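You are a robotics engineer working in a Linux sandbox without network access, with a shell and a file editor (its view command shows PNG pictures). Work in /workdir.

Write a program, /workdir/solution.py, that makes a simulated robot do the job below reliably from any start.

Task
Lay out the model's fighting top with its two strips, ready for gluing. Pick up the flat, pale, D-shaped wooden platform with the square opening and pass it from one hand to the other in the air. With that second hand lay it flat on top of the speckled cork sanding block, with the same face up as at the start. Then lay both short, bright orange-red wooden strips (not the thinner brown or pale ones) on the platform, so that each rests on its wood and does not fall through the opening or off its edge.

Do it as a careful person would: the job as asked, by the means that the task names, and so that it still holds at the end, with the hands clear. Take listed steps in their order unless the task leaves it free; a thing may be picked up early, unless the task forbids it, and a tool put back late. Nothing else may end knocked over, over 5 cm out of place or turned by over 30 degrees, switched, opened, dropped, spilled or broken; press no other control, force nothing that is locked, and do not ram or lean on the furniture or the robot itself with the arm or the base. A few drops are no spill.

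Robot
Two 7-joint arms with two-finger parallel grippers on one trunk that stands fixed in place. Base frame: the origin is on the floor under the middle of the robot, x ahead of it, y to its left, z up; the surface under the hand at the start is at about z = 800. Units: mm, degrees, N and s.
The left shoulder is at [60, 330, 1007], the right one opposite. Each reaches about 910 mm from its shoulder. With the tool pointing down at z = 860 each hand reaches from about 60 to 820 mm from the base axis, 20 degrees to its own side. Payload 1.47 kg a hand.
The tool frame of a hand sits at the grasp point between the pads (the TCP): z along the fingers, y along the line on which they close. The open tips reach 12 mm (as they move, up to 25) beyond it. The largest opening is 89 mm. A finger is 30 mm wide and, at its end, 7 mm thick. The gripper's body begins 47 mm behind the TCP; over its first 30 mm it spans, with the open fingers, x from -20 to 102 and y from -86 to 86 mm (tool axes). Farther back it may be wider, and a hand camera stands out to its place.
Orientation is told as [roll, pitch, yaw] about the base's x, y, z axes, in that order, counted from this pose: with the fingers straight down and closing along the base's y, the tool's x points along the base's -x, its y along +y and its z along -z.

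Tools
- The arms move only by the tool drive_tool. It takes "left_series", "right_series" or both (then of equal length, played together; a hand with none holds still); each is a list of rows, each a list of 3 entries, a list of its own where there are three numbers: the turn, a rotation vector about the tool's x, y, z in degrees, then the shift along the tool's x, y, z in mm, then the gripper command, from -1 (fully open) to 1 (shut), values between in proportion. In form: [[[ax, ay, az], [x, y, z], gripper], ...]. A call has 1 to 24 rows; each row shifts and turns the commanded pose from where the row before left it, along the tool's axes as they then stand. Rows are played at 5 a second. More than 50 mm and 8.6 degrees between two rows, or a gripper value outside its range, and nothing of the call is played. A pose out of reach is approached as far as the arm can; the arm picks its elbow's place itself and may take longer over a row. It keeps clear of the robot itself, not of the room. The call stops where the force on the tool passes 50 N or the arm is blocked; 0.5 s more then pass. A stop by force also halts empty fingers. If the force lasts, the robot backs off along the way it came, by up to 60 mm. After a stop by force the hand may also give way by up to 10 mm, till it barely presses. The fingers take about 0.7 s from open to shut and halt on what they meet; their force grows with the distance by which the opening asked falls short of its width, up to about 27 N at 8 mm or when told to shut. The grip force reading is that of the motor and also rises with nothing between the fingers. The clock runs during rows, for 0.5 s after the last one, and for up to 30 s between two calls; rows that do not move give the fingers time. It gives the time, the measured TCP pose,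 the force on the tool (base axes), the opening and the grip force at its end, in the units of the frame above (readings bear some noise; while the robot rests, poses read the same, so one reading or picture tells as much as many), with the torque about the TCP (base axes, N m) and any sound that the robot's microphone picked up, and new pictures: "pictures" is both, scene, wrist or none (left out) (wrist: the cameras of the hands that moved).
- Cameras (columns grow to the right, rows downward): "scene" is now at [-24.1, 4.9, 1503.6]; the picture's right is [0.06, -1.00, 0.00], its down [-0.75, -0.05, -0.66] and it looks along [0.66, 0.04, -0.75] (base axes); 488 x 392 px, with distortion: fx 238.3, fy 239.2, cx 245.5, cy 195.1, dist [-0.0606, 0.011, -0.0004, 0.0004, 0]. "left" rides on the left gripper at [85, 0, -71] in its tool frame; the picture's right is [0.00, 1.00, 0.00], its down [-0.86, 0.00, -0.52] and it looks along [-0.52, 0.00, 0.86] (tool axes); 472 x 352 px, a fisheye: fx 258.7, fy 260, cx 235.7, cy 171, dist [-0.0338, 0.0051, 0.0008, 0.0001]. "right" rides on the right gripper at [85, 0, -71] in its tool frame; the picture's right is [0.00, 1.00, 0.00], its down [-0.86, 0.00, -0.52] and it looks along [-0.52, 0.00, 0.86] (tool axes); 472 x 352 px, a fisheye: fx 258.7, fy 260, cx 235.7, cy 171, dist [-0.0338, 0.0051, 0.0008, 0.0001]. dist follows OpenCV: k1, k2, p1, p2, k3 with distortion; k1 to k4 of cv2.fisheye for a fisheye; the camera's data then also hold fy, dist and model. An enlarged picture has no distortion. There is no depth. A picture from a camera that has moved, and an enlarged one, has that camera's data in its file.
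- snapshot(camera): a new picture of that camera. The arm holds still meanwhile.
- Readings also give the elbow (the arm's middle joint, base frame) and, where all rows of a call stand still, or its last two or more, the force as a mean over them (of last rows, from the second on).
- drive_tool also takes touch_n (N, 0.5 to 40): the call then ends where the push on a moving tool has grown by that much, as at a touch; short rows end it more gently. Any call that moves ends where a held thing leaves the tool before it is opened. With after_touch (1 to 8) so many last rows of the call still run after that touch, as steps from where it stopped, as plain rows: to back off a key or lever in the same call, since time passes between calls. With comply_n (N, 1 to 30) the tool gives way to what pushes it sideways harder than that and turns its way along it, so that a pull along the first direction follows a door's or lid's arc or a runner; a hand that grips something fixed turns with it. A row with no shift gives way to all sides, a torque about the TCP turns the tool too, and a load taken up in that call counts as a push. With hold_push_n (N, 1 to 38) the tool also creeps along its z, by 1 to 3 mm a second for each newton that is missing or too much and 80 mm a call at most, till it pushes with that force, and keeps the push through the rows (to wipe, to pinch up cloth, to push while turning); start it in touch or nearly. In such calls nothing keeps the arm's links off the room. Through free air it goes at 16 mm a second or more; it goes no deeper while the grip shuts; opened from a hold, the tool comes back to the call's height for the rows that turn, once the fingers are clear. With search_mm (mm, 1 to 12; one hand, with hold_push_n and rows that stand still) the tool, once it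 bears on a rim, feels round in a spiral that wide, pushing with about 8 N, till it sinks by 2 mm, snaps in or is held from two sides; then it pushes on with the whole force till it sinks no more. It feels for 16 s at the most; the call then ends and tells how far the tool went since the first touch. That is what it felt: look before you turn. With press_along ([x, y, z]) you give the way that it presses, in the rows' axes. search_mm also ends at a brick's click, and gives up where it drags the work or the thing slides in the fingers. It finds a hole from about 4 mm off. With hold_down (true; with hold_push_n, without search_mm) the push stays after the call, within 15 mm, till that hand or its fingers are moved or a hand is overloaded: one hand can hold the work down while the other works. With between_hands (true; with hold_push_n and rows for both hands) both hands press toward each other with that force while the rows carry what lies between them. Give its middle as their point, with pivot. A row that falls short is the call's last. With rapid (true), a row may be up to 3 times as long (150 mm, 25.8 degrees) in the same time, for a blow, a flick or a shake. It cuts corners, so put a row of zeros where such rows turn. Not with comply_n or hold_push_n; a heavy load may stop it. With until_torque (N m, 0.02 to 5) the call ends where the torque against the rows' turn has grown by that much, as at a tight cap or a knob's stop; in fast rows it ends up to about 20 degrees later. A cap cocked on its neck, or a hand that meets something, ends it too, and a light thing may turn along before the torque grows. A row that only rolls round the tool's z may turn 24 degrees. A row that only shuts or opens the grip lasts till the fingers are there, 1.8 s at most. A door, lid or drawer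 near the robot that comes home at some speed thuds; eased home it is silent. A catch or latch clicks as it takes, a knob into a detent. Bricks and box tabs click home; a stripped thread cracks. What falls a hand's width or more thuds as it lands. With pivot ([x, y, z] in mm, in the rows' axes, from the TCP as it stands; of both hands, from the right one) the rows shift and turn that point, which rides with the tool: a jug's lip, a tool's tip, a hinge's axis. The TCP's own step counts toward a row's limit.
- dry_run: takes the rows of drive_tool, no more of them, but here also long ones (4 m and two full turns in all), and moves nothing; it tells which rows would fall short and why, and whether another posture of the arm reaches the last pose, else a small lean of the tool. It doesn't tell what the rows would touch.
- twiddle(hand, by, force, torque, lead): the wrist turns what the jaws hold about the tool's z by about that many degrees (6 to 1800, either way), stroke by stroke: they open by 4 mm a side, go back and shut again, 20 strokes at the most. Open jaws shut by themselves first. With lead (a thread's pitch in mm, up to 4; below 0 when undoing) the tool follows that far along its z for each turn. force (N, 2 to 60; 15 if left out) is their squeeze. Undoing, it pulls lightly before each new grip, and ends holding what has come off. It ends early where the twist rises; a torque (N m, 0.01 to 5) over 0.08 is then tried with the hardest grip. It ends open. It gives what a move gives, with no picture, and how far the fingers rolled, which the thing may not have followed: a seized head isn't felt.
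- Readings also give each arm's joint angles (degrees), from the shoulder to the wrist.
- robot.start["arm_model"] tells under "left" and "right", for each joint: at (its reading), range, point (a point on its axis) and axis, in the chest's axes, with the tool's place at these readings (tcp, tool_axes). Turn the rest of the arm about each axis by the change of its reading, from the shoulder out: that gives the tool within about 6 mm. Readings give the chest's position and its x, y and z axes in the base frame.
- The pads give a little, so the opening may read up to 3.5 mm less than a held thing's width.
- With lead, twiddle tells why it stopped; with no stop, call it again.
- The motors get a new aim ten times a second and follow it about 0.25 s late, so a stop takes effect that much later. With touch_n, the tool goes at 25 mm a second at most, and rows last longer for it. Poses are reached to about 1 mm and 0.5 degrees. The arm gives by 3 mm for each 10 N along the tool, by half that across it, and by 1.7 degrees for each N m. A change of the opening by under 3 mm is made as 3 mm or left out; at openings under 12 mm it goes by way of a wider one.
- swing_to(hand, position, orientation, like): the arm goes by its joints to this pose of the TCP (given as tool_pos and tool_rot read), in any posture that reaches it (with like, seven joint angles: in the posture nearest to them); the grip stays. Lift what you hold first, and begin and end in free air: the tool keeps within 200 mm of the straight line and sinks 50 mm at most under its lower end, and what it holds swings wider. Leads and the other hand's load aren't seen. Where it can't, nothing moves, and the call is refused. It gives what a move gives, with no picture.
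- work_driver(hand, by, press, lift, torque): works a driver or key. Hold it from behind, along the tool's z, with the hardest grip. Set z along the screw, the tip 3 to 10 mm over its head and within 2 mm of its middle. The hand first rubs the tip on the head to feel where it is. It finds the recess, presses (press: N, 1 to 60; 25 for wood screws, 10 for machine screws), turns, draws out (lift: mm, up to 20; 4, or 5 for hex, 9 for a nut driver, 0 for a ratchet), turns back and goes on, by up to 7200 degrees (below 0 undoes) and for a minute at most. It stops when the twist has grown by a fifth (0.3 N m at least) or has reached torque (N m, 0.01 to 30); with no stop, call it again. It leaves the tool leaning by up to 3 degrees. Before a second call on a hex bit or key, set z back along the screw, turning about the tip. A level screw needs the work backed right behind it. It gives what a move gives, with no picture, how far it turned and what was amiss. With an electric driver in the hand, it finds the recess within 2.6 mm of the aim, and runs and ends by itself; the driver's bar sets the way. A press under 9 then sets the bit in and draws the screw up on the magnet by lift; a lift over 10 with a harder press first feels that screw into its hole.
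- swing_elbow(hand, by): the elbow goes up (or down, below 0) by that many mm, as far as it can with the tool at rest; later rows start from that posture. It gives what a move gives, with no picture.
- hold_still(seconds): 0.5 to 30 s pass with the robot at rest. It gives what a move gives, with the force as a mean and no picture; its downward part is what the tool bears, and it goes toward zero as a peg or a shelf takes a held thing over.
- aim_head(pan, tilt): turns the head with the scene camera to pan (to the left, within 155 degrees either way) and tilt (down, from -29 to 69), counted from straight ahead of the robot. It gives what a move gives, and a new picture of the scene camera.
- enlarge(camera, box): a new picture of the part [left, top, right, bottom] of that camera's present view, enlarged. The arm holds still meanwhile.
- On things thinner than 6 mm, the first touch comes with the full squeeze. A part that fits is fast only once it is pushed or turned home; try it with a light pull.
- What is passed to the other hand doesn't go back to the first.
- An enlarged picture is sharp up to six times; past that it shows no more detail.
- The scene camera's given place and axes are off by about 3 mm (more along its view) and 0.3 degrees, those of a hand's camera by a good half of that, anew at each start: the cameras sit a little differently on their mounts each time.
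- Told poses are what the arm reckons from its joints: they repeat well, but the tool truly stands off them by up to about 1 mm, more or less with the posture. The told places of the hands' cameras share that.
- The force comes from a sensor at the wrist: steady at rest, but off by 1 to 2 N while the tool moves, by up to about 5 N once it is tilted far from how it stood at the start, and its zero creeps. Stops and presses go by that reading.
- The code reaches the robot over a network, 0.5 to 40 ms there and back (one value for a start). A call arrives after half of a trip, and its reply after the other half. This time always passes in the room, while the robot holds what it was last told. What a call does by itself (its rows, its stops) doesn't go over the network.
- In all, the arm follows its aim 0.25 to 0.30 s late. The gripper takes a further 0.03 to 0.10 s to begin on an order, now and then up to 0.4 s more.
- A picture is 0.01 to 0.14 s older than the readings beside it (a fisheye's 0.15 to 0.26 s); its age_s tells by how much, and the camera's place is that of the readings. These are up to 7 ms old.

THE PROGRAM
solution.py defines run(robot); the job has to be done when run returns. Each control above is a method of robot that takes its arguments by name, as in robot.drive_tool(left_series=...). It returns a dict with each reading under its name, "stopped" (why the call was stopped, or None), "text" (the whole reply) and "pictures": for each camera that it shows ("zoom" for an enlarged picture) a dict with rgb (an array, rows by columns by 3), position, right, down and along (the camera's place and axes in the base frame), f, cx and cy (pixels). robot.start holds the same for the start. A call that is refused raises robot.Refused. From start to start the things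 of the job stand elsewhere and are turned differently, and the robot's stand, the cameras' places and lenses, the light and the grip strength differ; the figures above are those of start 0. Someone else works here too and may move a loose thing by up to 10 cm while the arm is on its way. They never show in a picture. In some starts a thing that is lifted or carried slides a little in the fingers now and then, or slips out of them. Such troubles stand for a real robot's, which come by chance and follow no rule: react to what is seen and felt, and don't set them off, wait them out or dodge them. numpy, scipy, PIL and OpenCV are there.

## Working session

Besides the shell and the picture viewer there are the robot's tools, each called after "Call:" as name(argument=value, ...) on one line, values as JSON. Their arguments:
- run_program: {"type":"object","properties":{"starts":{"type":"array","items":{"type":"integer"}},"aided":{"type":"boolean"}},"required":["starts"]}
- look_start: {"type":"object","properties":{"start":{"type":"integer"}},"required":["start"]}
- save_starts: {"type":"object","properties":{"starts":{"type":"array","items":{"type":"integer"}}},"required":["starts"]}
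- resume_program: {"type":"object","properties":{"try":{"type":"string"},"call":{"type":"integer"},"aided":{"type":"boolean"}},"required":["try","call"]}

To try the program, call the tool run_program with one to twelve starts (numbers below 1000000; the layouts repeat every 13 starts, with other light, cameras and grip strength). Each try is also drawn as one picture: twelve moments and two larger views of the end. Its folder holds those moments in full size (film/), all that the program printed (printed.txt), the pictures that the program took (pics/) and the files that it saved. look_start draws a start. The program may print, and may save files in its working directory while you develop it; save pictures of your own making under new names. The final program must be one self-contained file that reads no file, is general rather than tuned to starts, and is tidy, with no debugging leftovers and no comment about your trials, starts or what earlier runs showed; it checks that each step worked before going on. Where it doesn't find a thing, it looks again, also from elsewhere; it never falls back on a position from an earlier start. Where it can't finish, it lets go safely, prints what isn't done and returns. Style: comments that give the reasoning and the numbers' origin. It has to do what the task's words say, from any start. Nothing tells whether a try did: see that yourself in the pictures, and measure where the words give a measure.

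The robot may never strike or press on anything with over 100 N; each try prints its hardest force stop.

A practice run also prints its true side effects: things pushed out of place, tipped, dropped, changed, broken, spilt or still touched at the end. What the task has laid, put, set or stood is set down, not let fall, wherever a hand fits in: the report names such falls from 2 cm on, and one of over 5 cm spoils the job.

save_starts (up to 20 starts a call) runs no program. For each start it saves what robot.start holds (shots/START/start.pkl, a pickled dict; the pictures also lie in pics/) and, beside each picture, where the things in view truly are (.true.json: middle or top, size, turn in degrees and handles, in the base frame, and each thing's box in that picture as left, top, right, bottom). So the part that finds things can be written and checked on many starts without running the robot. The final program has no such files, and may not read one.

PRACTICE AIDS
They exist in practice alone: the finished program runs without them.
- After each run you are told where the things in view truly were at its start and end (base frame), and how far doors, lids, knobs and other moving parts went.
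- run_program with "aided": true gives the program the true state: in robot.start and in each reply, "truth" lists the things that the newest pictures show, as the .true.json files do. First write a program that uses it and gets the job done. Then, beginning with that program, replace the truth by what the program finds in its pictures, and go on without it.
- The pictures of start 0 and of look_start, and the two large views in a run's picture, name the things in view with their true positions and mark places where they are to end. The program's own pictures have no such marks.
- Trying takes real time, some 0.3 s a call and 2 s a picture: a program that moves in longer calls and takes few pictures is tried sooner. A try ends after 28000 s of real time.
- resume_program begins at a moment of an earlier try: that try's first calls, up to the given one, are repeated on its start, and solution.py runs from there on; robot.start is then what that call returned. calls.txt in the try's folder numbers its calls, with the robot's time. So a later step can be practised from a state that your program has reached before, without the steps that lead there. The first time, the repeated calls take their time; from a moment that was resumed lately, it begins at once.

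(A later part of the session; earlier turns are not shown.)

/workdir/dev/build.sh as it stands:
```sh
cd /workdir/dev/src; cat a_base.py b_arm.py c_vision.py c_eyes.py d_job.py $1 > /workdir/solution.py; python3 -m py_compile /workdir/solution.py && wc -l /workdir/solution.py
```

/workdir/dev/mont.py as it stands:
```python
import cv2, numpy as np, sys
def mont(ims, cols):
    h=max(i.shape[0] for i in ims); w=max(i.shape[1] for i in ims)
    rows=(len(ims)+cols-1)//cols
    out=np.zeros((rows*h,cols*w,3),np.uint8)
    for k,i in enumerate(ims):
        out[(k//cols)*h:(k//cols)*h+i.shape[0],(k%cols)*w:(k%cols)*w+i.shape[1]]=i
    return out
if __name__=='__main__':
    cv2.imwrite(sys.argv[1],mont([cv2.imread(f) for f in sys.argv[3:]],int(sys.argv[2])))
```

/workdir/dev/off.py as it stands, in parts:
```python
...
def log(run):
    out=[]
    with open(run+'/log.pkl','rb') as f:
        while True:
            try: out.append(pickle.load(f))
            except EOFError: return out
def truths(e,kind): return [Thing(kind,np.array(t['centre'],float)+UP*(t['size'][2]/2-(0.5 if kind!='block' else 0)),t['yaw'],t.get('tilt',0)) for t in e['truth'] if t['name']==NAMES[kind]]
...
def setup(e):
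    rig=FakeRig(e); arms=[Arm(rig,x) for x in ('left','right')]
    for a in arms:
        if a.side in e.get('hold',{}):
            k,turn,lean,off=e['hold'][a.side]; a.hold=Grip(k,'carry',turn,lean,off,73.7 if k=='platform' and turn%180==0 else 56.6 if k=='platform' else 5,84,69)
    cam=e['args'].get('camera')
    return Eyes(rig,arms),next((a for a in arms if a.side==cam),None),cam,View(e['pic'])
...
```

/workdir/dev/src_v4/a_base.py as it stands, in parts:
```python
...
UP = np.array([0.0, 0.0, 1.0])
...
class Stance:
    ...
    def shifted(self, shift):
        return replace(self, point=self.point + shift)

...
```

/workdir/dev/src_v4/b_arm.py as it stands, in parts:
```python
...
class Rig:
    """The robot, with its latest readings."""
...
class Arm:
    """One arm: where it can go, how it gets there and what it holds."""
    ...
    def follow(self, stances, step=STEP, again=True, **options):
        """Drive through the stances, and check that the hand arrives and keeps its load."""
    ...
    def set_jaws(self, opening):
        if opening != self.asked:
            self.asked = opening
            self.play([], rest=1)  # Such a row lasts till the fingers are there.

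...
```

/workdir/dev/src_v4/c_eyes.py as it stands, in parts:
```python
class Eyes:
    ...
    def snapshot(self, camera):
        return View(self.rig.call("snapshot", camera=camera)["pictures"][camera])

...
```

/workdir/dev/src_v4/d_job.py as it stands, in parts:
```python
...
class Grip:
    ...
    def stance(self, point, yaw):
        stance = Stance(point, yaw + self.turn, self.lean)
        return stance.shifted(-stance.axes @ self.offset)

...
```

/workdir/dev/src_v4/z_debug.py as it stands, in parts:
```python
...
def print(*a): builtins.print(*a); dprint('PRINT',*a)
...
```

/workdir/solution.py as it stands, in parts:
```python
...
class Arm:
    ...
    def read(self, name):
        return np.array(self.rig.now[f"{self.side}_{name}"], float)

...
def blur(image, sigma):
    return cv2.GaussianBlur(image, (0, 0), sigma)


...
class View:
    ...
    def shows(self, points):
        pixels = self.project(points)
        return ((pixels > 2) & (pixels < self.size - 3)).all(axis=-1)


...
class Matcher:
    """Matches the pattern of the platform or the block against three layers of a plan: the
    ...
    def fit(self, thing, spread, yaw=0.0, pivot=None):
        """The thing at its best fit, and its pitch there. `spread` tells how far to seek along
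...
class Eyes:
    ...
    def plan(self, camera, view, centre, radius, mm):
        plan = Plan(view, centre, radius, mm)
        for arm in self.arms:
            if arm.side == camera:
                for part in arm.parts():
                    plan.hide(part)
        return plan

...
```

```bash
cd /workdir; cp dev/final_v4.py solution.py; python3 dev/mont.py dev/m1.png 4 $(ls runs/039_start{103,74}/pics/*_scene.png | grep -v 000_)
cat > /tmp/b.py <<'E'
exec(open('/workdir/dev/off.py').read())
L=log('runs/038_start103'); ims=[]
for e in L:
    if e['name']=='enlarge' and e['args']['camera']=='left' and e['n'] in range(20,50):
        eyes,arm,cam,v=setup(e); T=truths(e,'block')
        if not T or not v.shows(T[0].point): continue
        T=T[0]; p=eyes.plan(cam,v,T.point,105,1.2); m=Matcher('block',p,0.33); f=m.fit(T,[6,6,0,0,0,4])[0]
        dy,dx=np.gradient(blur(p.light,0.5/p.mm),p.mm); xx,yy,xy=(blur(q,2/p.mm) for q in (dx*dx,dy*dy,dx*dy)); least=np.sqrt(np.maximum((xx+yy)/2-np.hypot((xx-yy)/2,xy),0))
        c=p.middle; print(e['n'],'dist',np.linalg.norm(v.eye-T.point).round(),'f',round(v.lens['f']),'score %.2f'%f.score,'least',np.percentile(least[c-15:c+15,c-15:c+15],[10,50,90])*1000,'bench',np.percentile(least[:30,:30],[10,50,90])*1000)
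E
python3 /tmp/b.py
```

```text
22 dist 465.0 f 336 score 0.15 least [ 6.1  9.7 15.3] bench [ 3.1  9.6 22.3]
25 dist 465.0 f 397 score 0.11 least [ 6.   8.5 12.1] bench [ 2.8  7.1 18.8]
28 dist 465.0 f 322 score 0.11 least [ 5.7  8.5 12.4] bench [0. 0. 0.]
39 dist 380.0 f 323 score 0.43 least [ 8.3 12.6 19.1] bench [ 0.   4.  27.7]
40 dist 379.0 f 349 score 0.51 least [ 8.9 13.1 18.8] bench [2.1 3.3 8.4]
42 dist 379.0 f 315 score 0.40 least [ 8.1 12.2 17.6] bench [0. 0. 0.]
44 dist 379.0 f 408 score 0.62 least [10.6 15.4 21.9] bench [2.3 3.5 9.5]
```

View /workdir/dev/m1.png

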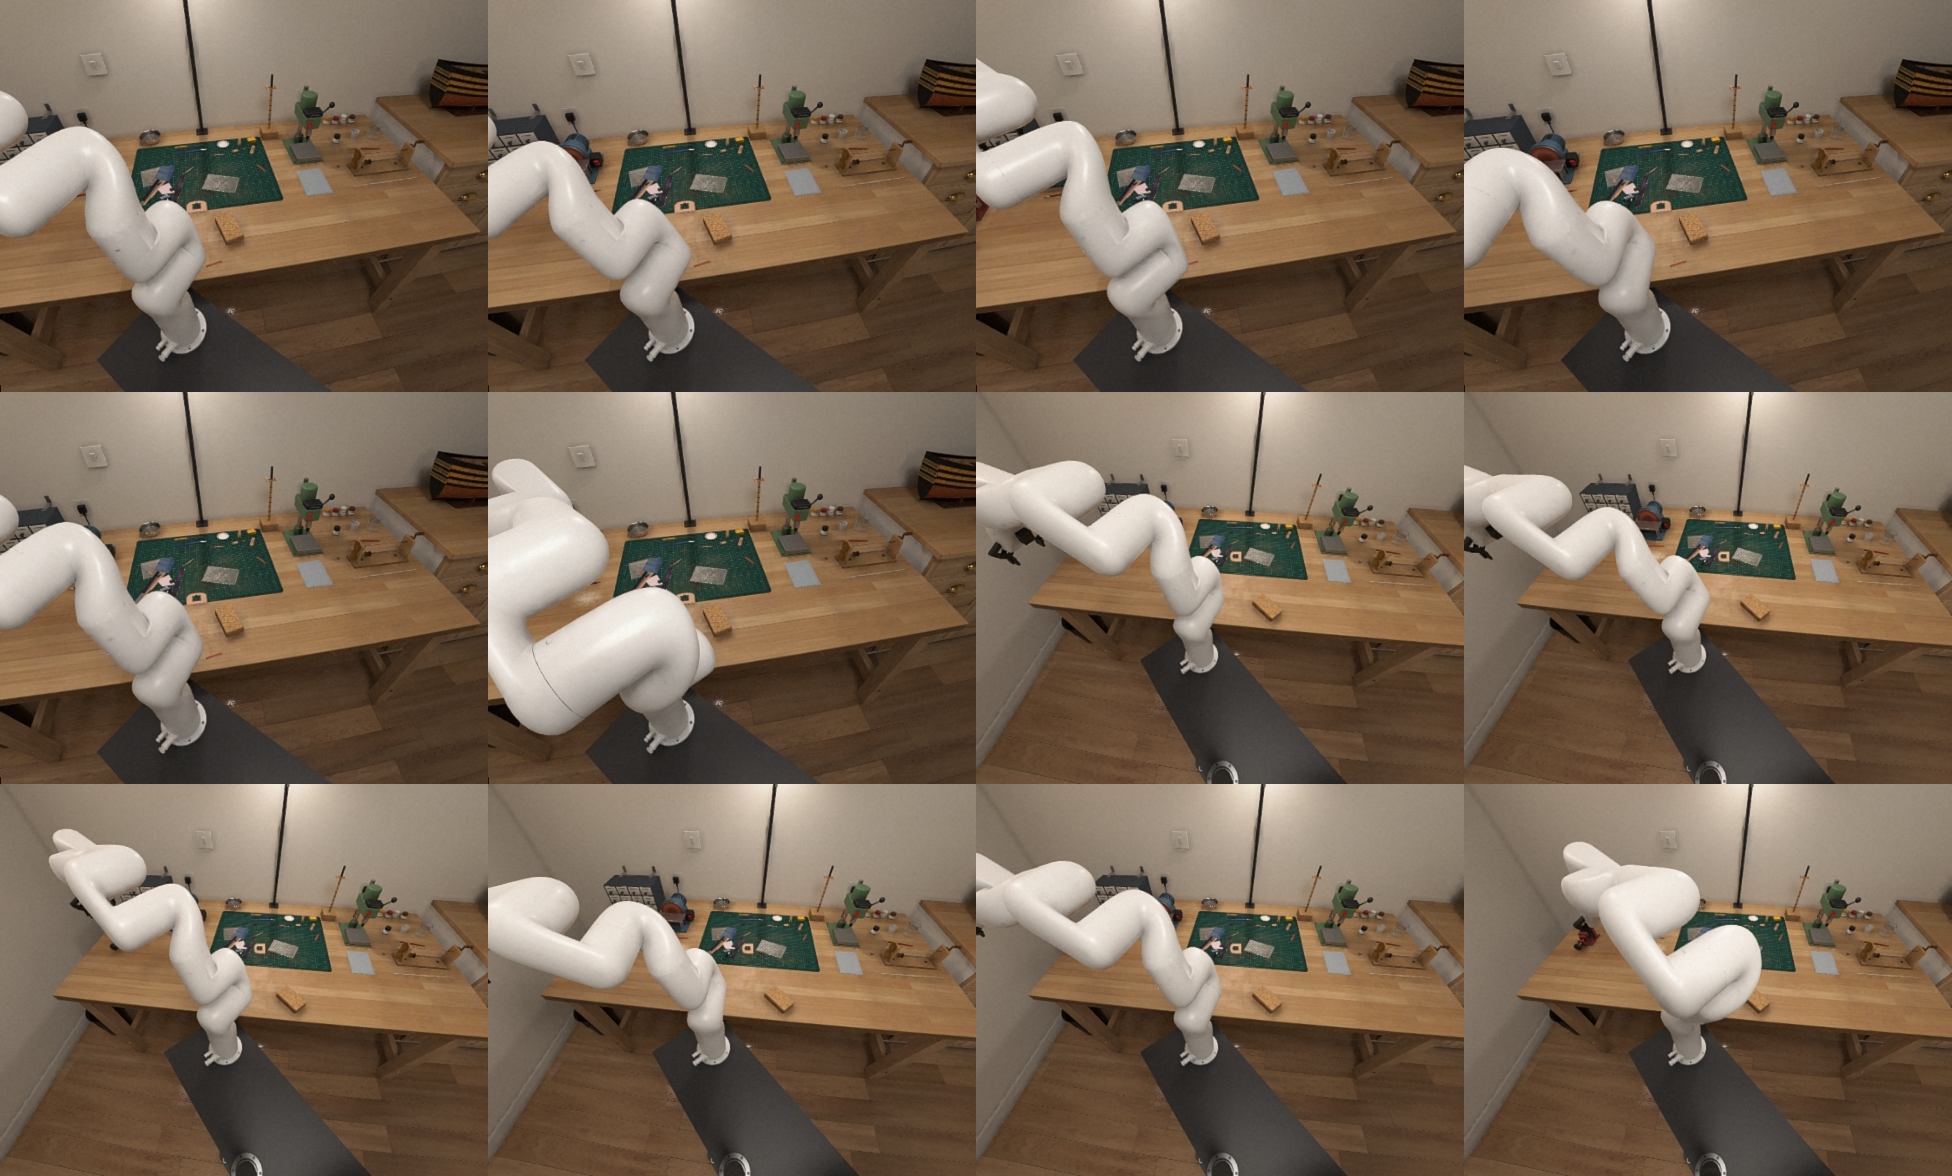

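```bash
cd /workdir; cat > dev/src/x_exp.py <<'E'

def run(robot):
    def show(r,tag): print(tag,round(r['t'],1),r['right_tool_pos'],r['right_width'],r['right_contact_force'],[(t['centre'],t['yaw'],t.get('tilt')) for t in r.get('truth',[]) if t['name']=='fighting top'])
    show(robot.start,'start'); show(robot.snapshot(camera='right'),'snap')
E
sh dev/build.sh x_exp.py
```

```text
1351 /workdir/solution.py
```

Call:
resume_program(try="037_start102", call=94, aided=true)

```text
start 102: the program crashed; ended at 147 s after 1 calls; force stops 0; side effects: none; picture: runs/040_start102/film.png
truly, at the start (base frame, mm): fighting top middle [731.0, 147.0, 805.0], turned -86.0 degrees; sanding block middle [453.0, 105.0, 815.0], turned -26.0 degrees; notched trestletree middle [743.0, -107.0, 805.0], turned -173.0 degrees; notched trestletree middle [442.0, 9.0, 802.0], turned -48.0 degrees; pin vice middle [671.0, 241.0, 810.0], turned -22.0 degrees; walnut batten middle [691.0, 87.0, 804.0], turned -129.0 degrees; glue tube middle [698.0, 256.0, 807.0], turned -141.0 degrees; marker cap middle [705.0, 327.0, 807.0], turned 156.0 degrees
truly, at the end (base frame, mm): fighting top middle [372.0, 143.0, 802.0], turned 120.0 degrees; sanding block middle [454.0, 105.0, 815.0], turned -25.0 degrees; notched trestletree middle [743.0, -107.0, 805.0], turned -173.0 degrees; notched trestletree middle [442.0, 9.0, 802.0], turned -48.0 degrees; walnut batten middle [691.0, 87.0, 804.0], turned -129.0 degrees; pin vice middle [671.0, 241.0, 810.0], turned -22.0 degrees; glue tube cap middle [686.0, 271.0, 810.0], turned -141.0 degrees; glue tube middle [698.0, 256.0, 807.0], turned -141.0 degrees; nail file middle [732.0, 199.0, 805.0], turned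 -12.0 degrees; paper scrap middle [745.0, 248.0, 804.0], its own corners [[720.0, 260.0, 803.0], [724.0, 213.0, 803.0], [784.0, 238.0, 804.0], [765.0, 269.0, 806.0]], 100% lying open; marker cap middle [705.0, 327.0, 807.0], turned 156.0 degrees; steel rule middle [711.0, 320.0, 803.0], turned 151.0 degrees; lime strip middle [756.0, 282.0, 804.0], turned 151.0 degrees; narrow lime strip middle [774.0, 265.0, 804.0], turned 151.0 degrees; flat marker middle [757.0, 303.0, 807.0], turned 156.0 degrees; cutting mat middle [835.0, 100.0, 801.0], turned -90.0 degrees
truly, parts that move: vice knob turns from 0 (shut) to 2160 (open) degrees: 0 at the start, 0 to 0 on the way, 0 at the end; sanding disc turns from 0 (shut) to 360 (open) degrees: 0 at the start, 0 to 0 on the way, 0 at the end
start 147.2 [443.1, 108.3, 849.2] 83.5 [0.4, -0.2, 0.2] [([372.0, 143.0, 802.0], 120.0, 1)]
Traceback (most recent call last):
  File "solution.py", line 1351, in run
    show(robot.start,'start'); show(robot.snapshot(camera='right'),'snap')
                               ~~~~^^^^^^^^^^^^^^^^^^^^^^^^^^^^^^^^^^^^^^^
  File "solution.py", line 1350, in show
    def show(r,tag): print(tag,round(r['t'],1),r['right_tool_pos'],r['right_width'],r['right_contact_force'],[(t['centre'],t['yaw'],t.get('tilt')) for t in r.get('truth',[]) if t['name']=='fighting top'])
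                                     ~^^^^^
KeyError: 't'
```

Call:
resume_program(try="037_start102", call=95, aided=true)

```text
start 102: the program crashed; ended at 149 s after 1 calls; force stops 0; side effects: none; picture: runs/041_start102/film.png
truly, at the start (base frame, mm): fighting top middle [731.0, 147.0, 805.0], turned -86.0 degrees; sanding block middle [453.0, 105.0, 815.0], turned -26.0 degrees; notched trestletree middle [743.0, -107.0, 805.0], turned -173.0 degrees; notched trestletree middle [442.0, 9.0, 802.0], turned -48.0 degrees; pin vice middle [671.0, 241.0, 810.0], turned -22.0 degrees; walnut batten middle [691.0, 87.0, 804.0], turned -129.0 degrees; glue tube middle [698.0, 256.0, 807.0], turned -141.0 degrees; marker cap middle [705.0, 327.0, 807.0], turned 156.0 degrees
truly, at the end (base frame, mm): fighting top middle [372.0, 143.0, 802.0], turned 120.0 degrees; sanding block middle [454.0, 105.0, 815.0], turned -25.0 degrees; notched trestletree middle [442.0, 9.0, 802.0], turned -48.0 degrees; pin vice middle [671.0, 241.0, 810.0], turned -22.0 degrees; glue tube cap middle [686.0, 271.0, 810.0], turned -141.0 degrees; glue tube middle [698.0, 256.0, 807.0], turned -141.0 degrees; nail file middle [732.0, 199.0, 805.0], turned -12.0 degrees; empty zip bag middle [746.0, 30.0, 804.0], its own corners [[724.0, 106.0, 804.0], [679.0, -21.0, 804.0], [766.0, -52.0, 804.0], [811.0, 75.0, 804.0]], 100% lying open; black bottle cap middle [739.0, 225.0, 807.0], turned -90.0 degrees; paper scrap middle [745.0, 248.0, 804.0], its own corners [[720.0, 260.0, 803.0], [724.0, 213.0, 803.0], [784.0, 238.0, 804.0], [765.0, 269.0, 806.0]], 100% lying open; marker cap middle [705.0, 327.0, 807.0], turned 156.0 degrees; steel rule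 middle [711.0, 320.0, 803.0], turned 151.0 degrees; lime strip middle [756.0, 282.0, 804.0], turned 151.0 degrees; narrow lime strip middle [774.0, 265.0, 804.0], turned 151.0 degrees; flat marker middle [757.0, 303.0, 807.0], turned 156.0 degrees; cutting mat middle [835.0, 100.0, 801.0], turned -90.0 degrees
start 148.8 [442.5, 108.1, 904.2] 83.5 [0.2, -0.1, 0.0] [([372.0, 143.0, 802.0], 120.0, 0)]
Traceback (most recent call last):
  File "solution.py", line 1351, in run
    show(robot.start,'start'); show(robot.snapshot(camera='right'),'snap')
                               ~~~~^^^^^^^^^^^^^^^^^^^^^^^^^^^^^^^^^^^^^^^
  File "solution.py", line 1350, in show
    def show(r,tag): print(tag,round(r['t'],1),r['right_tool_pos'],r['right_width'],r['right_contact_force'],[(t['centre'],t['yaw'],t.get('tilt')) for t in r.get('truth',[]) if t['name']=='fighting top'])
                                     ~^^^^^
KeyError: 't'
```

```bash
cd /workdir; cat > dev/src/x_exp.py <<'E'

def run(robot):
    def show(r,tag): print(tag,round(r['t'],1),r['right_tool_pos'],r['right_tool_rot'],r['right_width'],r['right_gripper_force'],r['right_contact_force'],r.get('stopped'),[(t['centre'],t['yaw'],t.get('tilt')) for t in r.get('truth',[]) if t['name'] in('fighting top','sanding block')]); 
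    show(robot.start,'start')
    z=[[0,0,0],[0,0,0]]
    for k in range(2): show(robot.drive_tool(right_series=[z+[1-2*69/89]]*3),'hold')
    r=robot.drive_tool(right_series=[z+[1-2*83.7/89]]); show(r,'open'); print(r['text'][:700])
    show(robot.drive_tool(right_series=[z+[1-2*83.7/89]]*3),'wait')
E
sh dev/build.sh x_exp.py
```

```text
1355 /workdir/solution.py
```

Call:
resume_program(try="037_start102", call=93, aided=true)

```text
start 102: the program ran to its end; ended at 151 s after 4 calls; force stops 0; side effects: none; picture: runs/042_start102/film.png
truly, at the start (base frame, mm): fighting top middle [731.0, 147.0, 805.0], turned -86.0 degrees; sanding block middle [453.0, 105.0, 815.0], turned -26.0 degrees; notched trestletree middle [743.0, -107.0, 805.0], turned -173.0 degrees; notched trestletree middle [442.0, 9.0, 802.0], turned -48.0 degrees; pin vice middle [671.0, 241.0, 810.0], turned -22.0 degrees; walnut batten middle [691.0, 87.0, 804.0], turned -129.0 degrees; glue tube middle [698.0, 256.0, 807.0], turned -141.0 degrees; marker cap middle [705.0, 327.0, 807.0], turned 156.0 degrees
truly, at the end (base frame, mm): fighting top middle [453.0, 104.0, 832.0], turned 155.0 degrees; sanding block middle [453.0, 105.0, 815.0], turned -26.0 degrees; notched trestletree middle [743.0, -107.0, 805.0], turned -173.0 degrees; notched trestletree middle [442.0, 9.0, 802.0], turned -48.0 degrees; walnut batten middle [691.0, 87.0, 804.0], turned -129.0 degrees; pin vice middle [671.0, 241.0, 810.0], turned -22.0 degrees; glue tube cap middle [686.0, 271.0, 810.0], turned -141.0 degrees; glue tube middle [698.0, 256.0, 807.0], turned -141.0 degrees; nail file middle [732.0, 199.0, 805.0], turned -12.0 degrees; paper scrap middle [745.0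, 248.0, 804.0], its own corners [[720.0, 260.0, 803.0], [724.0, 213.0, 803.0], [784.0, 238.0, 804.0], [765.0, 269.0, 806.0]], 100% lying open; marker cap middle [705.0, 327.0, 807.0], turned 156.0 degrees; steel rule middle [711.0, 320.0, 803.0], turned 151.0 degrees; lime strip middle [756.0, 282.0, 804.0], turned 151.0 degrees; narrow lime strip middle [774.0, 265.0, 804.0], turned 151.0 degrees; flat marker middle [757.0, 303.0, 807.0], turned 156.0 degrees; cutting mat middle [835.0, 100.0, 801.0], turned -90.0 degrees
truly, parts that move: vice knob turns from 0 (shut) to 2160 (open) degrees: 0 at the start, 0 to 0 on the way, 0 at the end; sanding disc turns from 0 (shut) to 360 (open) degrees: 0 at the start, 0 to 0 on the way, 0 at the end
start 146.3 [443.1, 108.3, 849.2] [-0.3, 20.3, -25.6] 73.9 16.9 [0.2, 0.0, 0.2] None [([453.0, 104.0, 833.0], 155.0, 0), ([453.0, 105.0, 815.0], -26.0, 0)]
hold 147.4 [443.1, 108.3, 849.3] [-0.3, 20.3, -25.6] 73.9 16.5 [0.2, 0.1, 0.1] None [([453.0, 104.0, 833.0], 155.0, 0), ([453.0, 105.0, 815.0], -26.0, 0)]
hold 148.6 [443.1, 108.3, 849.3] [-0.3, 20.3, -25.6] 73.9 16.4 [0.0, -0.4, 0.0] None [([453.0, 104.0, 833.0], 155.0, 0), ([453.0, 105.0, 815.0], -26.0, 0)]
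open 149.5 [443.1, 108.3, 849.3] [-0.3, 20.3, -25.6] 83.5 0.1 [-0.1, 0.1, 0.1] None [([453.0, 104.0, 832.0], 155.0, 0), ([453.0, 105.0, 815.0], -26.0, 0)]
t: 149.5
left_tool_pos: [129.6, 724.2, 1089.8]
left_tool_rot: [0.0, 20.1, -100.2]
left_contact_force: [0.1, 0.5, 0.2]
left_mean force: [0.06, 0.41, 0.15]
left_wrist_torque: [-0.07, 0.02, 0.0]
left_width: 89.0
left_gripper_force: 0.1
left_joint angles: [-72.2, -31.4, -6.1, 132.1, -4.4, 59.1, 3.4]
left_elbow: [21.9, 229.2, 1284.1]
right_tool_pos: [443.1, 108.3, 849.3]
right_tool_rot: [-0.3, 20.3, -25.6]
right_contact_force: [-0.1, 0.1, 0.1]
right_mean force: [0.08, -0.12, 0.16]
right_wrist_torque: [-0.01, -0.02, -0.01]
right_width: 83.5
right_gripper_force: 0.1
right_joint angles: [-109.6, -41.1, 141.4, 86.8, 43.7, 75.8, -134.9]
right_elbow: [165.8, -130.0, 1200.9]
right joints allow a turn ab
wait 150.7 [443.1, 108.3, 849.3] [-0.3, 20.3, -25.6] 83.5 0.1 [-0.1, -0.3, 0.3] None [([453.0, 104.0, 832.0], 155.0, 0), ([453.0, 105.0, 815.0], -26.0, 0)]
```

```bash
cd /workdir; cat > dev/src/x_exp.py <<'E'

def run(robot):
    def show(r,tag): print(tag,round(r['t'],2),r['right_tool_pos'],r['right_width'],r['right_gripper_force'],r['right_contact_force'],r.get('stopped'),[(t['centre'],t['yaw'],t.get('tilt')) for t in r.get('truth',[]) if t['name'] in('fighting top','sanding block')]); 
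    show(robot.start,'start')
    z=[[0,0,0],[0,0,0]]
    r=robot.drive_tool(right_series=[z+[1-2*83.7/89]]); show(r,'open'); print([l for l in r['text'].split('\n') if 'sound' in l or 'thud' in l or 'heard' in l])
    show(robot.drive_tool(right_series=[z+[1-2*83.7/89]]*3),'wait')
E
sh dev/build.sh x_exp.py
```

```text
1354 /workdir/solution.py
```

Call:
resume_program(try="037_start102", call=93, aided=true)

```text
start 102: the program ran to its end; ended at 148 s after 2 calls; force stops 0; side effects: none; picture: runs/043_start102/film.png
truly, at the start (base frame, mm): fighting top middle [731.0, 147.0, 805.0], turned -86.0 degrees; sanding block middle [453.0, 105.0, 815.0], turned -26.0 degrees; notched trestletree middle [743.0, -107.0, 805.0], turned -173.0 degrees; notched trestletree middle [442.0, 9.0, 802.0], turned -48.0 degrees; pin vice middle [671.0, 241.0, 810.0], turned -22.0 degrees; walnut batten middle [691.0, 87.0, 804.0], turned -129.0 degrees; glue tube middle [698.0, 256.0, 807.0], turned -141.0 degrees; marker cap middle [705.0, 327.0, 807.0], turned 156.0 degrees
truly, at the end (base frame, mm): fighting top middle [372.0, 143.0, 802.0], turned 120.0 degrees; sanding block middle [454.0, 105.0, 815.0], turned -25.0 degrees; notched trestletree middle [442.0, 9.0, 802.0], turned -48.0 degrees; pin vice middle [671.0, 241.0, 810.0], turned -22.0 degrees; glue tube cap middle [686.0, 271.0, 810.0], turned -141.0 degrees; glue tube middle [698.0, 256.0, 807.0], turned -141.0 degrees; nail file middle [732.0, 199.0, 805.0], turned -12.0 degrees; empty zip bag middle [746.0, 30.0, 804.0], its own corners [[724.0, 106.0, 804.0], [679.0, -21.0, 804.0], [766.0, -52.0, 804.0], [811.0, 75.0, 804.0]], 100% lying open; black bottle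 cap middle [739.0, 225.0, 807.0], turned -90.0 degrees; paper scrap middle [745.0, 248.0, 804.0], its own corners [[720.0, 260.0, 803.0], [724.0, 213.0, 803.0], [784.0, 238.0, 804.0], [765.0, 269.0, 806.0]], 100% lying open; marker cap middle [705.0, 327.0, 807.0], turned 156.0 degrees; steel rule middle [711.0, 320.0, 803.0], turned 151.0 degrees; lime strip middle [756.0, 282.0, 804.0], turned 151.0 degrees; narrow lime strip middle [774.0, 265.0, 804.0], turned 151.0 degrees; flat marker middle [757.0, 303.0, 807.0], turned 156.0 degrees; cutting mat middle [835.0, 100.0, 801.0], turned -90.0 degrees
start 146.3 [443.1, 108.3, 849.2] 73.9 16.9 [0.2, 0.0, 0.2] None [([453.0, 104.0, 833.0], 155.0, 0), ([453.0, 105.0, 815.0], -26.0, 0)]
open 147.2 [443.1, 108.3, 849.2] 83.5 0.0 [0.4, -0.2, 0.2] None [([372.0, 143.0, 802.0], 120.0, 1), ([454.0, 105.0, 815.0], -25.0, 0)]
[]
wait 148.4 [443.1, 108.3, 849.2] 83.5 0.0 [0.0, 0.1, 0.1] None [([372.0, 143.0, 802.0], 120.0, 0), ([454.0, 105.0, 815.0], -25.0, 0)]
```

```bash
cd /workdir; python3 - <<'E'
import glob,re
n=0;bad=[]
for d in sorted(glob.glob('runs/0[1-3]*/debug.txt')):
    if '035_' in d: continue
    L=open(d).read().split('\n')
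    for i,l in enumerate(L):
        if l.startswith('>> set_down'):
            j=next((k for k in range(i+1,len(L)) if re.match(r'>> (lay_|pass_|back_off)',L[k])),len(L))
            n+=1; p=[x for x in L[i:j+1] if x.startswith('PRINT')]
            if p: bad.append((d.split('/')[1],l[:50],p[0][:90]))
print(n); [print(b) for b in bad]
E
cat > dev/src/x_exp.py <<'E'

def run(robot):
    def T(r): return [np.array(t['centre']) for t in r.get('truth',[]) if t['name']=='fighting top'][0]
    rig=Rig(robot); a=Arm(rig,'right'); a.asked=69; s0=a.stance(); p0=T(robot.start); rng=np.random.default_rng(1); out=[]
    for k in range(60):
        a.follow([s0.shifted(UP*6)]); a.follow([s0.shifted(UP*rng.uniform(-1.2,0.3))])
        a.set_jaws(83.7); p=T(rig.now); out.append(round(float(np.linalg.norm(p-p0)),1))
        if out[-1]>8: break
        a.follow([s0.shifted(UP*-0.8)]); a.set_jaws(69); p0=T(rig.now)
    print(s0.lean,len(out),out,p)
E
sh dev/build.sh x_exp.py
```

```text
886
('017_start0', '>> set_down left [487.5  70.3 836. ] 217.776398383', 'PRINT Done: the platform lies on the block with both strips on it.')
('017_start3', '>> set_down right [436.1 -44.8 833. ] 151.24653507', "PRINT Trying again: the block isn't where it was.")
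('017_start3', '>> set_down right [437.  -45.2 833. ] 151.69907868', "PRINT Trying again: the block isn't where it was.")
('017_start3', '>> set_down right [544.1 -95.2 803. ] -214.0995269', "PRINT Trying again: the platform doesn't come to rest where it should.")
('017_start3', '>> set_down right [420.8 -34.1 836. ] 420.92534909', 'PRINT Done: the platform lies on the block with both strips on it.')
('017_start5', '>> set_down right [ 462.3 -134.   833. ] 269.98799', "PRINT Trying again: the block isn't where it was.")
('017_start5', '>> set_down right [ 462.  -129.7  833. ] 270.20105', "PRINT Trying again: the block isn't where it was.")
('017_start5', '>> set_down right [462.6 -97.4 836. ] 179.88903758', 'PRINT Done: the platform lies on the block with both strips on it.')
('018_start11', '>> set_down right [461.8 126.7 836. ] 333.87896535', 'PRINT Done: the platform lies on the block with both strips on it.')
('018_start3', '>> set_down right [419.7 -33.1 836. ] 242.50294375', 'PRINT Done: the platform lies on the block with both strips on it.')
('018_start6', '>> set_down right [ 503.9 -166.6  836. ] 464.29982', 'PRINT Done: the platform lies on the block with both strips on it.')
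('018_start7', '>> set_down left [511.2  32.6 836. ] 185.638035054', 'PRINT Done: the platform lies on the block with both strips on it.')
('018_start8', '>> set_down right [420.7 -87.  836. ] 261.71604559', 'PRINT Done: the platform lies on the block with both strips on it.')
('019_start0', '>> set_down left [490.1  75.2 836. ] 219.155037108', 'PRINT Done: the platform lies on the block with both strips on it.')
('019_start1', '>> set_down right [445.   63.4 836. ] 326.64757667', 'PRINT Done: the platform lies on the block with both strips on it.')
('019_start10', '>> set_down right [443.9  63.4 836. ] 193.34236094', 'PRINT Done: the platform lies on the block with both strips on it.')
('019_start12', '>> set_down right [397.4 396.5 836. ] 61.120798207', 'PRINT Done: the platform lies on the block with both strips on it.')
('019_start16', '>> set_down right [412.9 -33.5 836. ] 420.85642585', 'PRINT Done: the platform lies on the block with both strips on it.')
('019_start19', '>> set_down right [ 503.2 -169.9  836. ] -75.20123', 'PRINT Done: the platform lies on the block with both strips on it.')
('019_start2', '>> set_down right [572.5 -80.  836. ] 350.25457163', 'PRINT Done: the platform lies on the block with both strips on it.')
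('019_start20', '>> set_down right [504.9  35.6 836. ] 185.49284413', 'PRINT Done: the platform lies on the block with both strips on it.')
('019_start21', '>> set_down right [420.9 -90.5 836. ] 441.57737757', 'PRINT Done: the platform lies on the block with both strips on it.')
('019_start4', '>> set_down right [444.5 -22.  836. ] 377.04595126', 'PRINT Done: the platform lies on the block with both strips on it.')
('019_start5', '>> set_down right [ 462.7 -105.7  836. ] 179.84446', 'PRINT Done: the platform lies on the block with both strips on it.')
('019_start9', '>> set_down left [350.4 301.1 836. ] 450.632953124', 'PRINT Done: the platform lies on the block with both strips on it.')
('020_start22', '>> set_down left [348.1 303.  836. ] 270.952886814', 'PRINT Done: the platform lies on the block with both strips on it.')
('020_start23', '>> set_down left [442.5  62.6 836. ] 193.582265339', 'PRINT Done: the platform lies on the block with both strips on it.')
('020_start24', '>> set_down right [462. 127. 836.] 334.14168178266', 'PRINT Done: the platform lies on the block with both strips on it.')
('020_start25', '>> set_down right [350.7 420.4 836. ] 419.39642585', 'PRINT Done: the platform lies on the block with both strips on it.')
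('020_start26', '>> set_down right [492.7  72.3 836. ] 398.79790290', 'PRINT Done: the platform lies on the block with both strips on it.')
('020_start27', '>> set_down right [444.3  67.  836. ] 326.74824641', 'PRINT Done: the platform lies on the block with both strips on it.')
('020_start28', '>> set_down right [574.2 -82.1 836. ] 168.41572463', 'PRINT Done: the platform lies on the block with both strips on it.')
('020_start29', '>> set_down right [419.3 -34.1 836. ] 421.15859222', 'PRINT Done: the platform lies on the block with both strips on it.')
('020_start30', '>> set_down left [442.7 -16.2 836. ] 378.624834239', 'PRINT Done: the platform lies on the block with both strips on it.')
('020_start31', '>> set_down right [ 460.5 -113.2  836. ] 178.99858', 'PRINT Done: the platform lies on the block with both strips on it.')
('020_start32', '>> set_down left [ 500.5 -167.1  836. ] 464.445945', 'PRINT Done: the platform lies on the block with both strips on it.')
('020_start33', '>> set_down left [515.6  34.2 836. ] 184.786865015', 'PRINT Done: the platform lies on the block with both strips on it.')
('021_start35', '>> set_down left [347.  300.7 836. ] 449.453884405', 'PRINT Done: the platform lies on the block with both strips on it.')
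('021_start38', '>> set_down left [392.7 394.8 836. ] 60.5785015900', 'PRINT Done: the platform lies on the block with both strips on it.')
('021_start41', '>> set_down right [573.4 -80.5 836. ] 169.41178379', 'PRINT Done: the platform lies on the block with both strips on it.')
('022_start53', '>> set_down right [445.8  67.6 836. ] 326.72203386', 'PRINT Done: the platform lies on the block with both strips on it.')
('022_start54', '>> set_down right [571.6 -80.3 836. ] 349.91069329', 'PRINT Done: the platform lies on the block with both strips on it.')
('022_start55', '>> set_down right [417.8 -32.6 836. ] 420.03325414', 'PRINT Done: the platform lies on the block with both strips on it.')
('022_start56', '>> set_down right [445.9 -18.2 836. ] 376.50645960', 'PRINT Done: the platform lies on the block with both strips on it.')
('022_start57', '>> set_down right [ 465.2 -111.8  836. ] 360.74172', 'PRINT Done: the platform lies on the block with both strips on it.')
('022_start58', '>> set_down left [ 500.3 -168.   836. ] 464.499965', 'PRINT Done: the platform lies on the block with both strips on it.')
('022_start59', '>> set_down left [504.1  32.6 836. ] 185.122046428', 'PRINT Done: the platform lies on the block with both strips on it.')
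('022_start60', '>> set_down right [423.3 -90.2 836. ] 261.29732571', 'PRINT Done: the platform lies on the block with both strips on it.')
('022_start62', '>> set_down left [445.   64.4 836. ] 195.036098244', 'PRINT Done: the platform lies on the block with both strips on it.')
('022_start63', '>> set_down right [463.7 127.8 836. ] 154.99182011', 'PRINT Done: the platform lies on the block with both strips on it.')
('022_start64', '>> set_down right [396.4 399.6 836. ] 60.443079020', 'PRINT Done: the platform lies on the block with both strips on it.')
('026_start12', '>> set_down right [232.5 440.9 833. ] 447.03699086', "PRINT Trying again: the right hand didn't arrive (out of reach).")
('026_start22', '>> set_down right [234.8 442.4 833. ] 271.52593750', "PRINT Trying again: the right hand didn't arrive (out of reach).")
('026_start22', '>> set_down right [202.4 417.7 836. ] 489.64120886', "PRINT Trying again: the right hand didn't arrive (out of reach).")
('026_start25', '>> set_down right [231.5 363.4 836. ] 117.74305974', "PRINT Trying again: the right hand didn't arrive (out of reach).")
('026_start25', '>> set_down right [362.7 413.9 833. ] 227.06759396', "PRINT Trying again: the right hand didn't arrive (out of reach).")
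('026_start25', '>> set_down right [281.2 400.2 833. ] 251.96590121', "PRINT Trying again: the right hand didn't arrive (out of reach).")
('026_start25', '>> set_down right [281.2 400.2 833. ] 251.96590121', "PRINT Trying again: the right hand didn't arrive (out of reach).")
('026_start25', '>> set_down right [281.2 400.2 833. ] 251.96590121', "PRINT Trying again: the right hand didn't arrive (out of reach).")
('026_start25', '>> set_down right [281.2 400.2 833. ] 251.96590121', "PRINT Trying again: the right hand didn't arrive (out of reach).")
('027_start22', '>> set_down right [435.4 221.4 833. ] 557.12249116', "PRINT Trying again: the right hand didn't arrive (out of reach).")
('027_start22', '>> set_down right [383.3 229.1 833. ] 378.57470993', "PRINT Trying again: the right hand didn't arrive (out of reach).")
('027_start9', '>> set_down right [249.9 362.  833. ] 425.97268154', "PRINT Trying again: the right hand didn't arrive (out of reach).")
('028_start0', '>> set_down right [489.8  73.4 836. ] 398.54009546', 'PRINT Done: the platform lies on the block with both strips on it.')
('028_start3', '>> set_down right [419.7 -34.4 836. ] 241.36583005', 'PRINT Done: the platform lies on the block with both strips on it.')
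('028_start4', '>> set_down right [444.5 -22.2 836. ] 377.42548518', 'PRINT Done: the platform lies on the block with both strips on it.')
('028_start6', '>> set_down right [ 500.7 -165.   836. ] 464.42833', 'PRINT Done: the platform lies on the block with both strips on it.')
('028_start61', '>> set_down left [350.9 300.4 836. ] 449.778798098', 'PRINT Done: the platform lies on the block with both strips on it.')
('028_start64', '>> set_down left [397.1 396.  836. ] 239.881495281', 'PRINT Done: the platform lies on the block with both strips on it.')
('029_start34', '>> set_down right [422.7 -86.7 836. ] 260.74268891', 'PRINT Done: the platform lies on the block with both strips on it.')
('029_start36', '>> set_down left [457.2  17.9 836. ] 194.253331287', 'PRINT Done: the platform lies on the block with both strips on it.')
('029_start37', '>> set_down right [464.2 130.5 836. ] 335.33108943', 'PRINT Done: the platform lies on the block with both strips on it.')
('029_start39', '>> set_down left [563.9 219.5 803. ] 17.6505308496', 'PRINT Not done: passing the platform, laying it and laying the strips; repeated tries didn')
('029_start40', '>> set_down left [444.6  71.5 836. ] 147.296220644', 'PRINT Done: the platform lies on the block with both strips on it.')
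('029_start42', '>> set_down right [416.3 -32.4 836. ] 241.95220976', 'PRINT Done: the platform lies on the block with both strips on it.')
('029_start43', '>> set_down left [446.5 -19.5 836. ] 197.115457427', 'PRINT Done: the platform lies on the block with both strips on it.')
('029_start44', '>> set_down right [ 463.4 -114.9  836. ] 179.54806', 'PRINT Done: the platform lies on the block with both strips on it.')
('029_start45', '>> set_down right [ 503.6 -168.   836. ] 283.93926', 'PRINT Done: the platform lies on the block with both strips on it.')
('029_start46', '>> set_down left [512.8  36.  836. ] 185.277978267', 'PRINT Done: the platform lies on the block with both strips on it.')
('030_start61', '>> set_down left [351.7 301.2 836. ] 448.926878080', 'PRINT Done: the platform lies on the block with both strips on it.')
('030_start64', '>> set_down left [396.7 396.  836. ] 59.7159520706', 'PRINT Done: the platform lies on the block with both strips on it.')
('030_start65', '>> set_down left [490.6  72.  836. ] 218.675147258', 'PRINT Done: the platform lies on the block with both strips on it.')
('030_start66', '>> set_down right [444.6  67.3 836. ] 326.95847665', 'PRINT Done: the platform lies on the block with both strips on it.')
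('030_start67', '>> set_down right [572.7 -84.5 836. ] 350.69750411', 'PRINT Done: the platform lies on the block with both strips on it.')
('030_start74', '>> set_down left [351.4 303.  836. ] 449.910563100', 'PRINT Done: the platform lies on the block with both strips on it.')
('030_start77', '>> set_down left [394.8 394.4 836. ] 239.620663891', 'PRINT Done: the platform lies on the block with both strips on it.')
('030_start90', '>> set_down left [393.7 396.8 836. ] 60.0810723712', 'PRINT Done: the platform lies on the block with both strips on it.')
('031_start67', '>> set_down right [573.8 -84.9 836. ] 169.05563338', 'PRINT Done: the platform lies on the block with both strips on it.')
('034_start64', '>> set_down left [397.9 397.4 836. ] 61.5403804027', 'PRINT Done: the platform lies on the block with both strips on it.')
('034_start77', '>> set_down right [395.3 397.1 836. ] 59.804507757', 'PRINT Done: the platform lies on the block with both strips on it.')
('034_start78', '>> set_down left [490.3  69.  836. ] 219.870388264', 'PRINT Done: the platform lies on the block with both strips on it.')
('034_start79', '>> set_down right [441.6  65.3 836. ] 328.31957874', 'PRINT Done: the platform lies on the block with both strips on it.')
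('034_start87', '>> set_down left [351.3 303.6 836. ] 448.645203696', 'PRINT Done: the platform lies on the block with both strips on it.')
('034_start90', '>> set_down right [389.9 399.7 836. ] 60.745974609', 'PRINT Done: the platform lies on the block with both strips on it.')
('036_start39', '>> set_down right [489.   74.8 836. ] 399.09195731', 'PRINT Done: the platform lies on the block with both strips on it.')
('036_start68', '>> set_down right [417.7 -32.7 836. ] 420.96411142', 'PRINT Done: the platform lies on the block with both strips on it.')
('036_start69', '>> set_down right [442.5 -22.  836. ] 196.97689865', 'PRINT Done: the platform lies on the block with both strips on it.')
('036_start70', '>> set_down right [ 463.8 -161.   836. ] 180.23940', 'PRINT Done: the platform lies on the block with both strips on it.')
('036_start71', '>> set_down left [ 499.6 -167.2  836. ] 463.170808', 'PRINT Done: the platform lies on the block with both strips on it.')
('036_start72', '>> set_down left [504.4  38.4 836. ] 185.328779021', 'PRINT Done: the platform lies on the block with both strips on it.')
('036_start73', '>> set_down right [419.9 -88.9 836. ] 260.30948928', 'PRINT Done: the platform lies on the block with both strips on it.')
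('036_start76', '>> set_down right [445.9  82.9 836. ] 334.25874755', 'PRINT Done: the platform lies on the block with both strips on it.')
('036_start80', '>> set_down left [ 568.3 -127.3  836. ] 530.249806', 'PRINT Done: the platform lies on the block with both strips on it.')
('038_start102', '>> set_down right [454.5 102.4 833. ] 154.58149171', "PRINT Trying again: the right hand didn't arrive (out of reach).")
('038_start102', '>> set_down left [464.  122.9 836. ] 154.801601082', 'PRINT Done: the platform lies on the block with both strips on it.')
('038_start103', '>> set_down right [392.  401.1 836. ] 60.888194227', 'PRINT Done: the platform lies on the block with both strips on it.')
1357 /workdir/solution.py
```

Call:
resume_program(try="037_start102", call=93, aided=true)

```text
start 102: the program ran to its end; ended at 496 s after 300 calls; force stops 0; side effects: fighting top is still touched; picture: runs/044_start102/film.png
truly, at the start (base frame, mm): fighting top middle [731.0, 147.0, 805.0], turned -86.0 degrees; sanding block middle [453.0, 105.0, 815.0], turned -26.0 degrees; notched trestletree middle [743.0, -107.0, 805.0], turned -173.0 degrees; notched trestletree middle [442.0, 9.0, 802.0], turned -48.0 degrees; pin vice middle [671.0, 241.0, 810.0], turned -22.0 degrees; walnut batten middle [691.0, 87.0, 804.0], turned -129.0 degrees; glue tube middle [698.0, 256.0, 807.0], turned -141.0 degrees; marker cap middle [705.0, 327.0, 807.0], turned 156.0 degrees
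truly, at the end (base frame, mm): fighting top middle [452.0, 105.0, 832.0], turned 155.0 degrees; sanding block middle [454.0, 106.0, 815.0], turned -26.0 degrees; notched trestletree middle [442.0, 9.0, 802.0], turned -48.0 degrees; pin vice middle [671.0, 241.0, 810.0], turned -22.0 degrees; glue tube cap middle [686.0, 271.0, 810.0], turned -141.0 degrees; glue tube middle [698.0, 256.0, 807.0], turned -141.0 degrees; nail file middle [732.0, 199.0, 805.0], turned -12.0 degrees; empty zip bag middle [746.0, 30.0, 804.0], its own corners [[724.0, 106.0, 804.0], [679.0, -21.0, 804.0], [766.0, -52.0, 804.0], [811.0, 75.0, 804.0]], 100% lying open; black bottle cap middle [739.0, 225.0, 807.0], turned -90.0 degrees; paper scrap middle [745.0, 248.0, 804.0], its own corners [[720.0, 260.0, 803.0], [724.0, 213.0, 803.0], [784.0, 238.0, 804.0], [765.0, 269.0, 806.0]], 100% lying open; marker cap middle [705.0, 327.0, 807.0], turned 156.0 degrees; steel rule middle [711.0, 320.0, 803.0], turned 151.0 degrees; lime strip middle [756.0, 282.0, 804.0], turned 151.0 degrees; narrow lime strip middle [774.0, 265.0, 804.0], turned 151.0 degrees; flat marker middle [757.0, 303.0, 807.0], turned 156.0 degrees; cutting mat middle [835.0, 100.0, 801.0], turned -90.0 degrees
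20.300255560935163 60 [1.4, 1.0, 0.0, 1.0, 0.0, 1.0, 1.0, 0.0, 1.0, 0.0, 0.0, 0.0, 1.0, 0.0, 1.0, 0.0, 1.4, 0.0, 1.0, 1.0, 1.0, 0.0, 1.0, 1.0, 0.0, 0.0, 1.4, 1.0, 1.4, 1.4, 0.0, 2.2, 1.4, 1.0, 1.0, 0.0, 1.0, 0.0, 1.0, 1.0, 0.0, 1.0, 0.0, 0.0, 1.0, 1.0, 0.0, 1.0, 0.0, 0.0, 1.0, 0.0, 1.4, 1.0, 0.0, 0.0, 0.0, 0.0, 1.0, 1.0] [452. 105. 832.]
```

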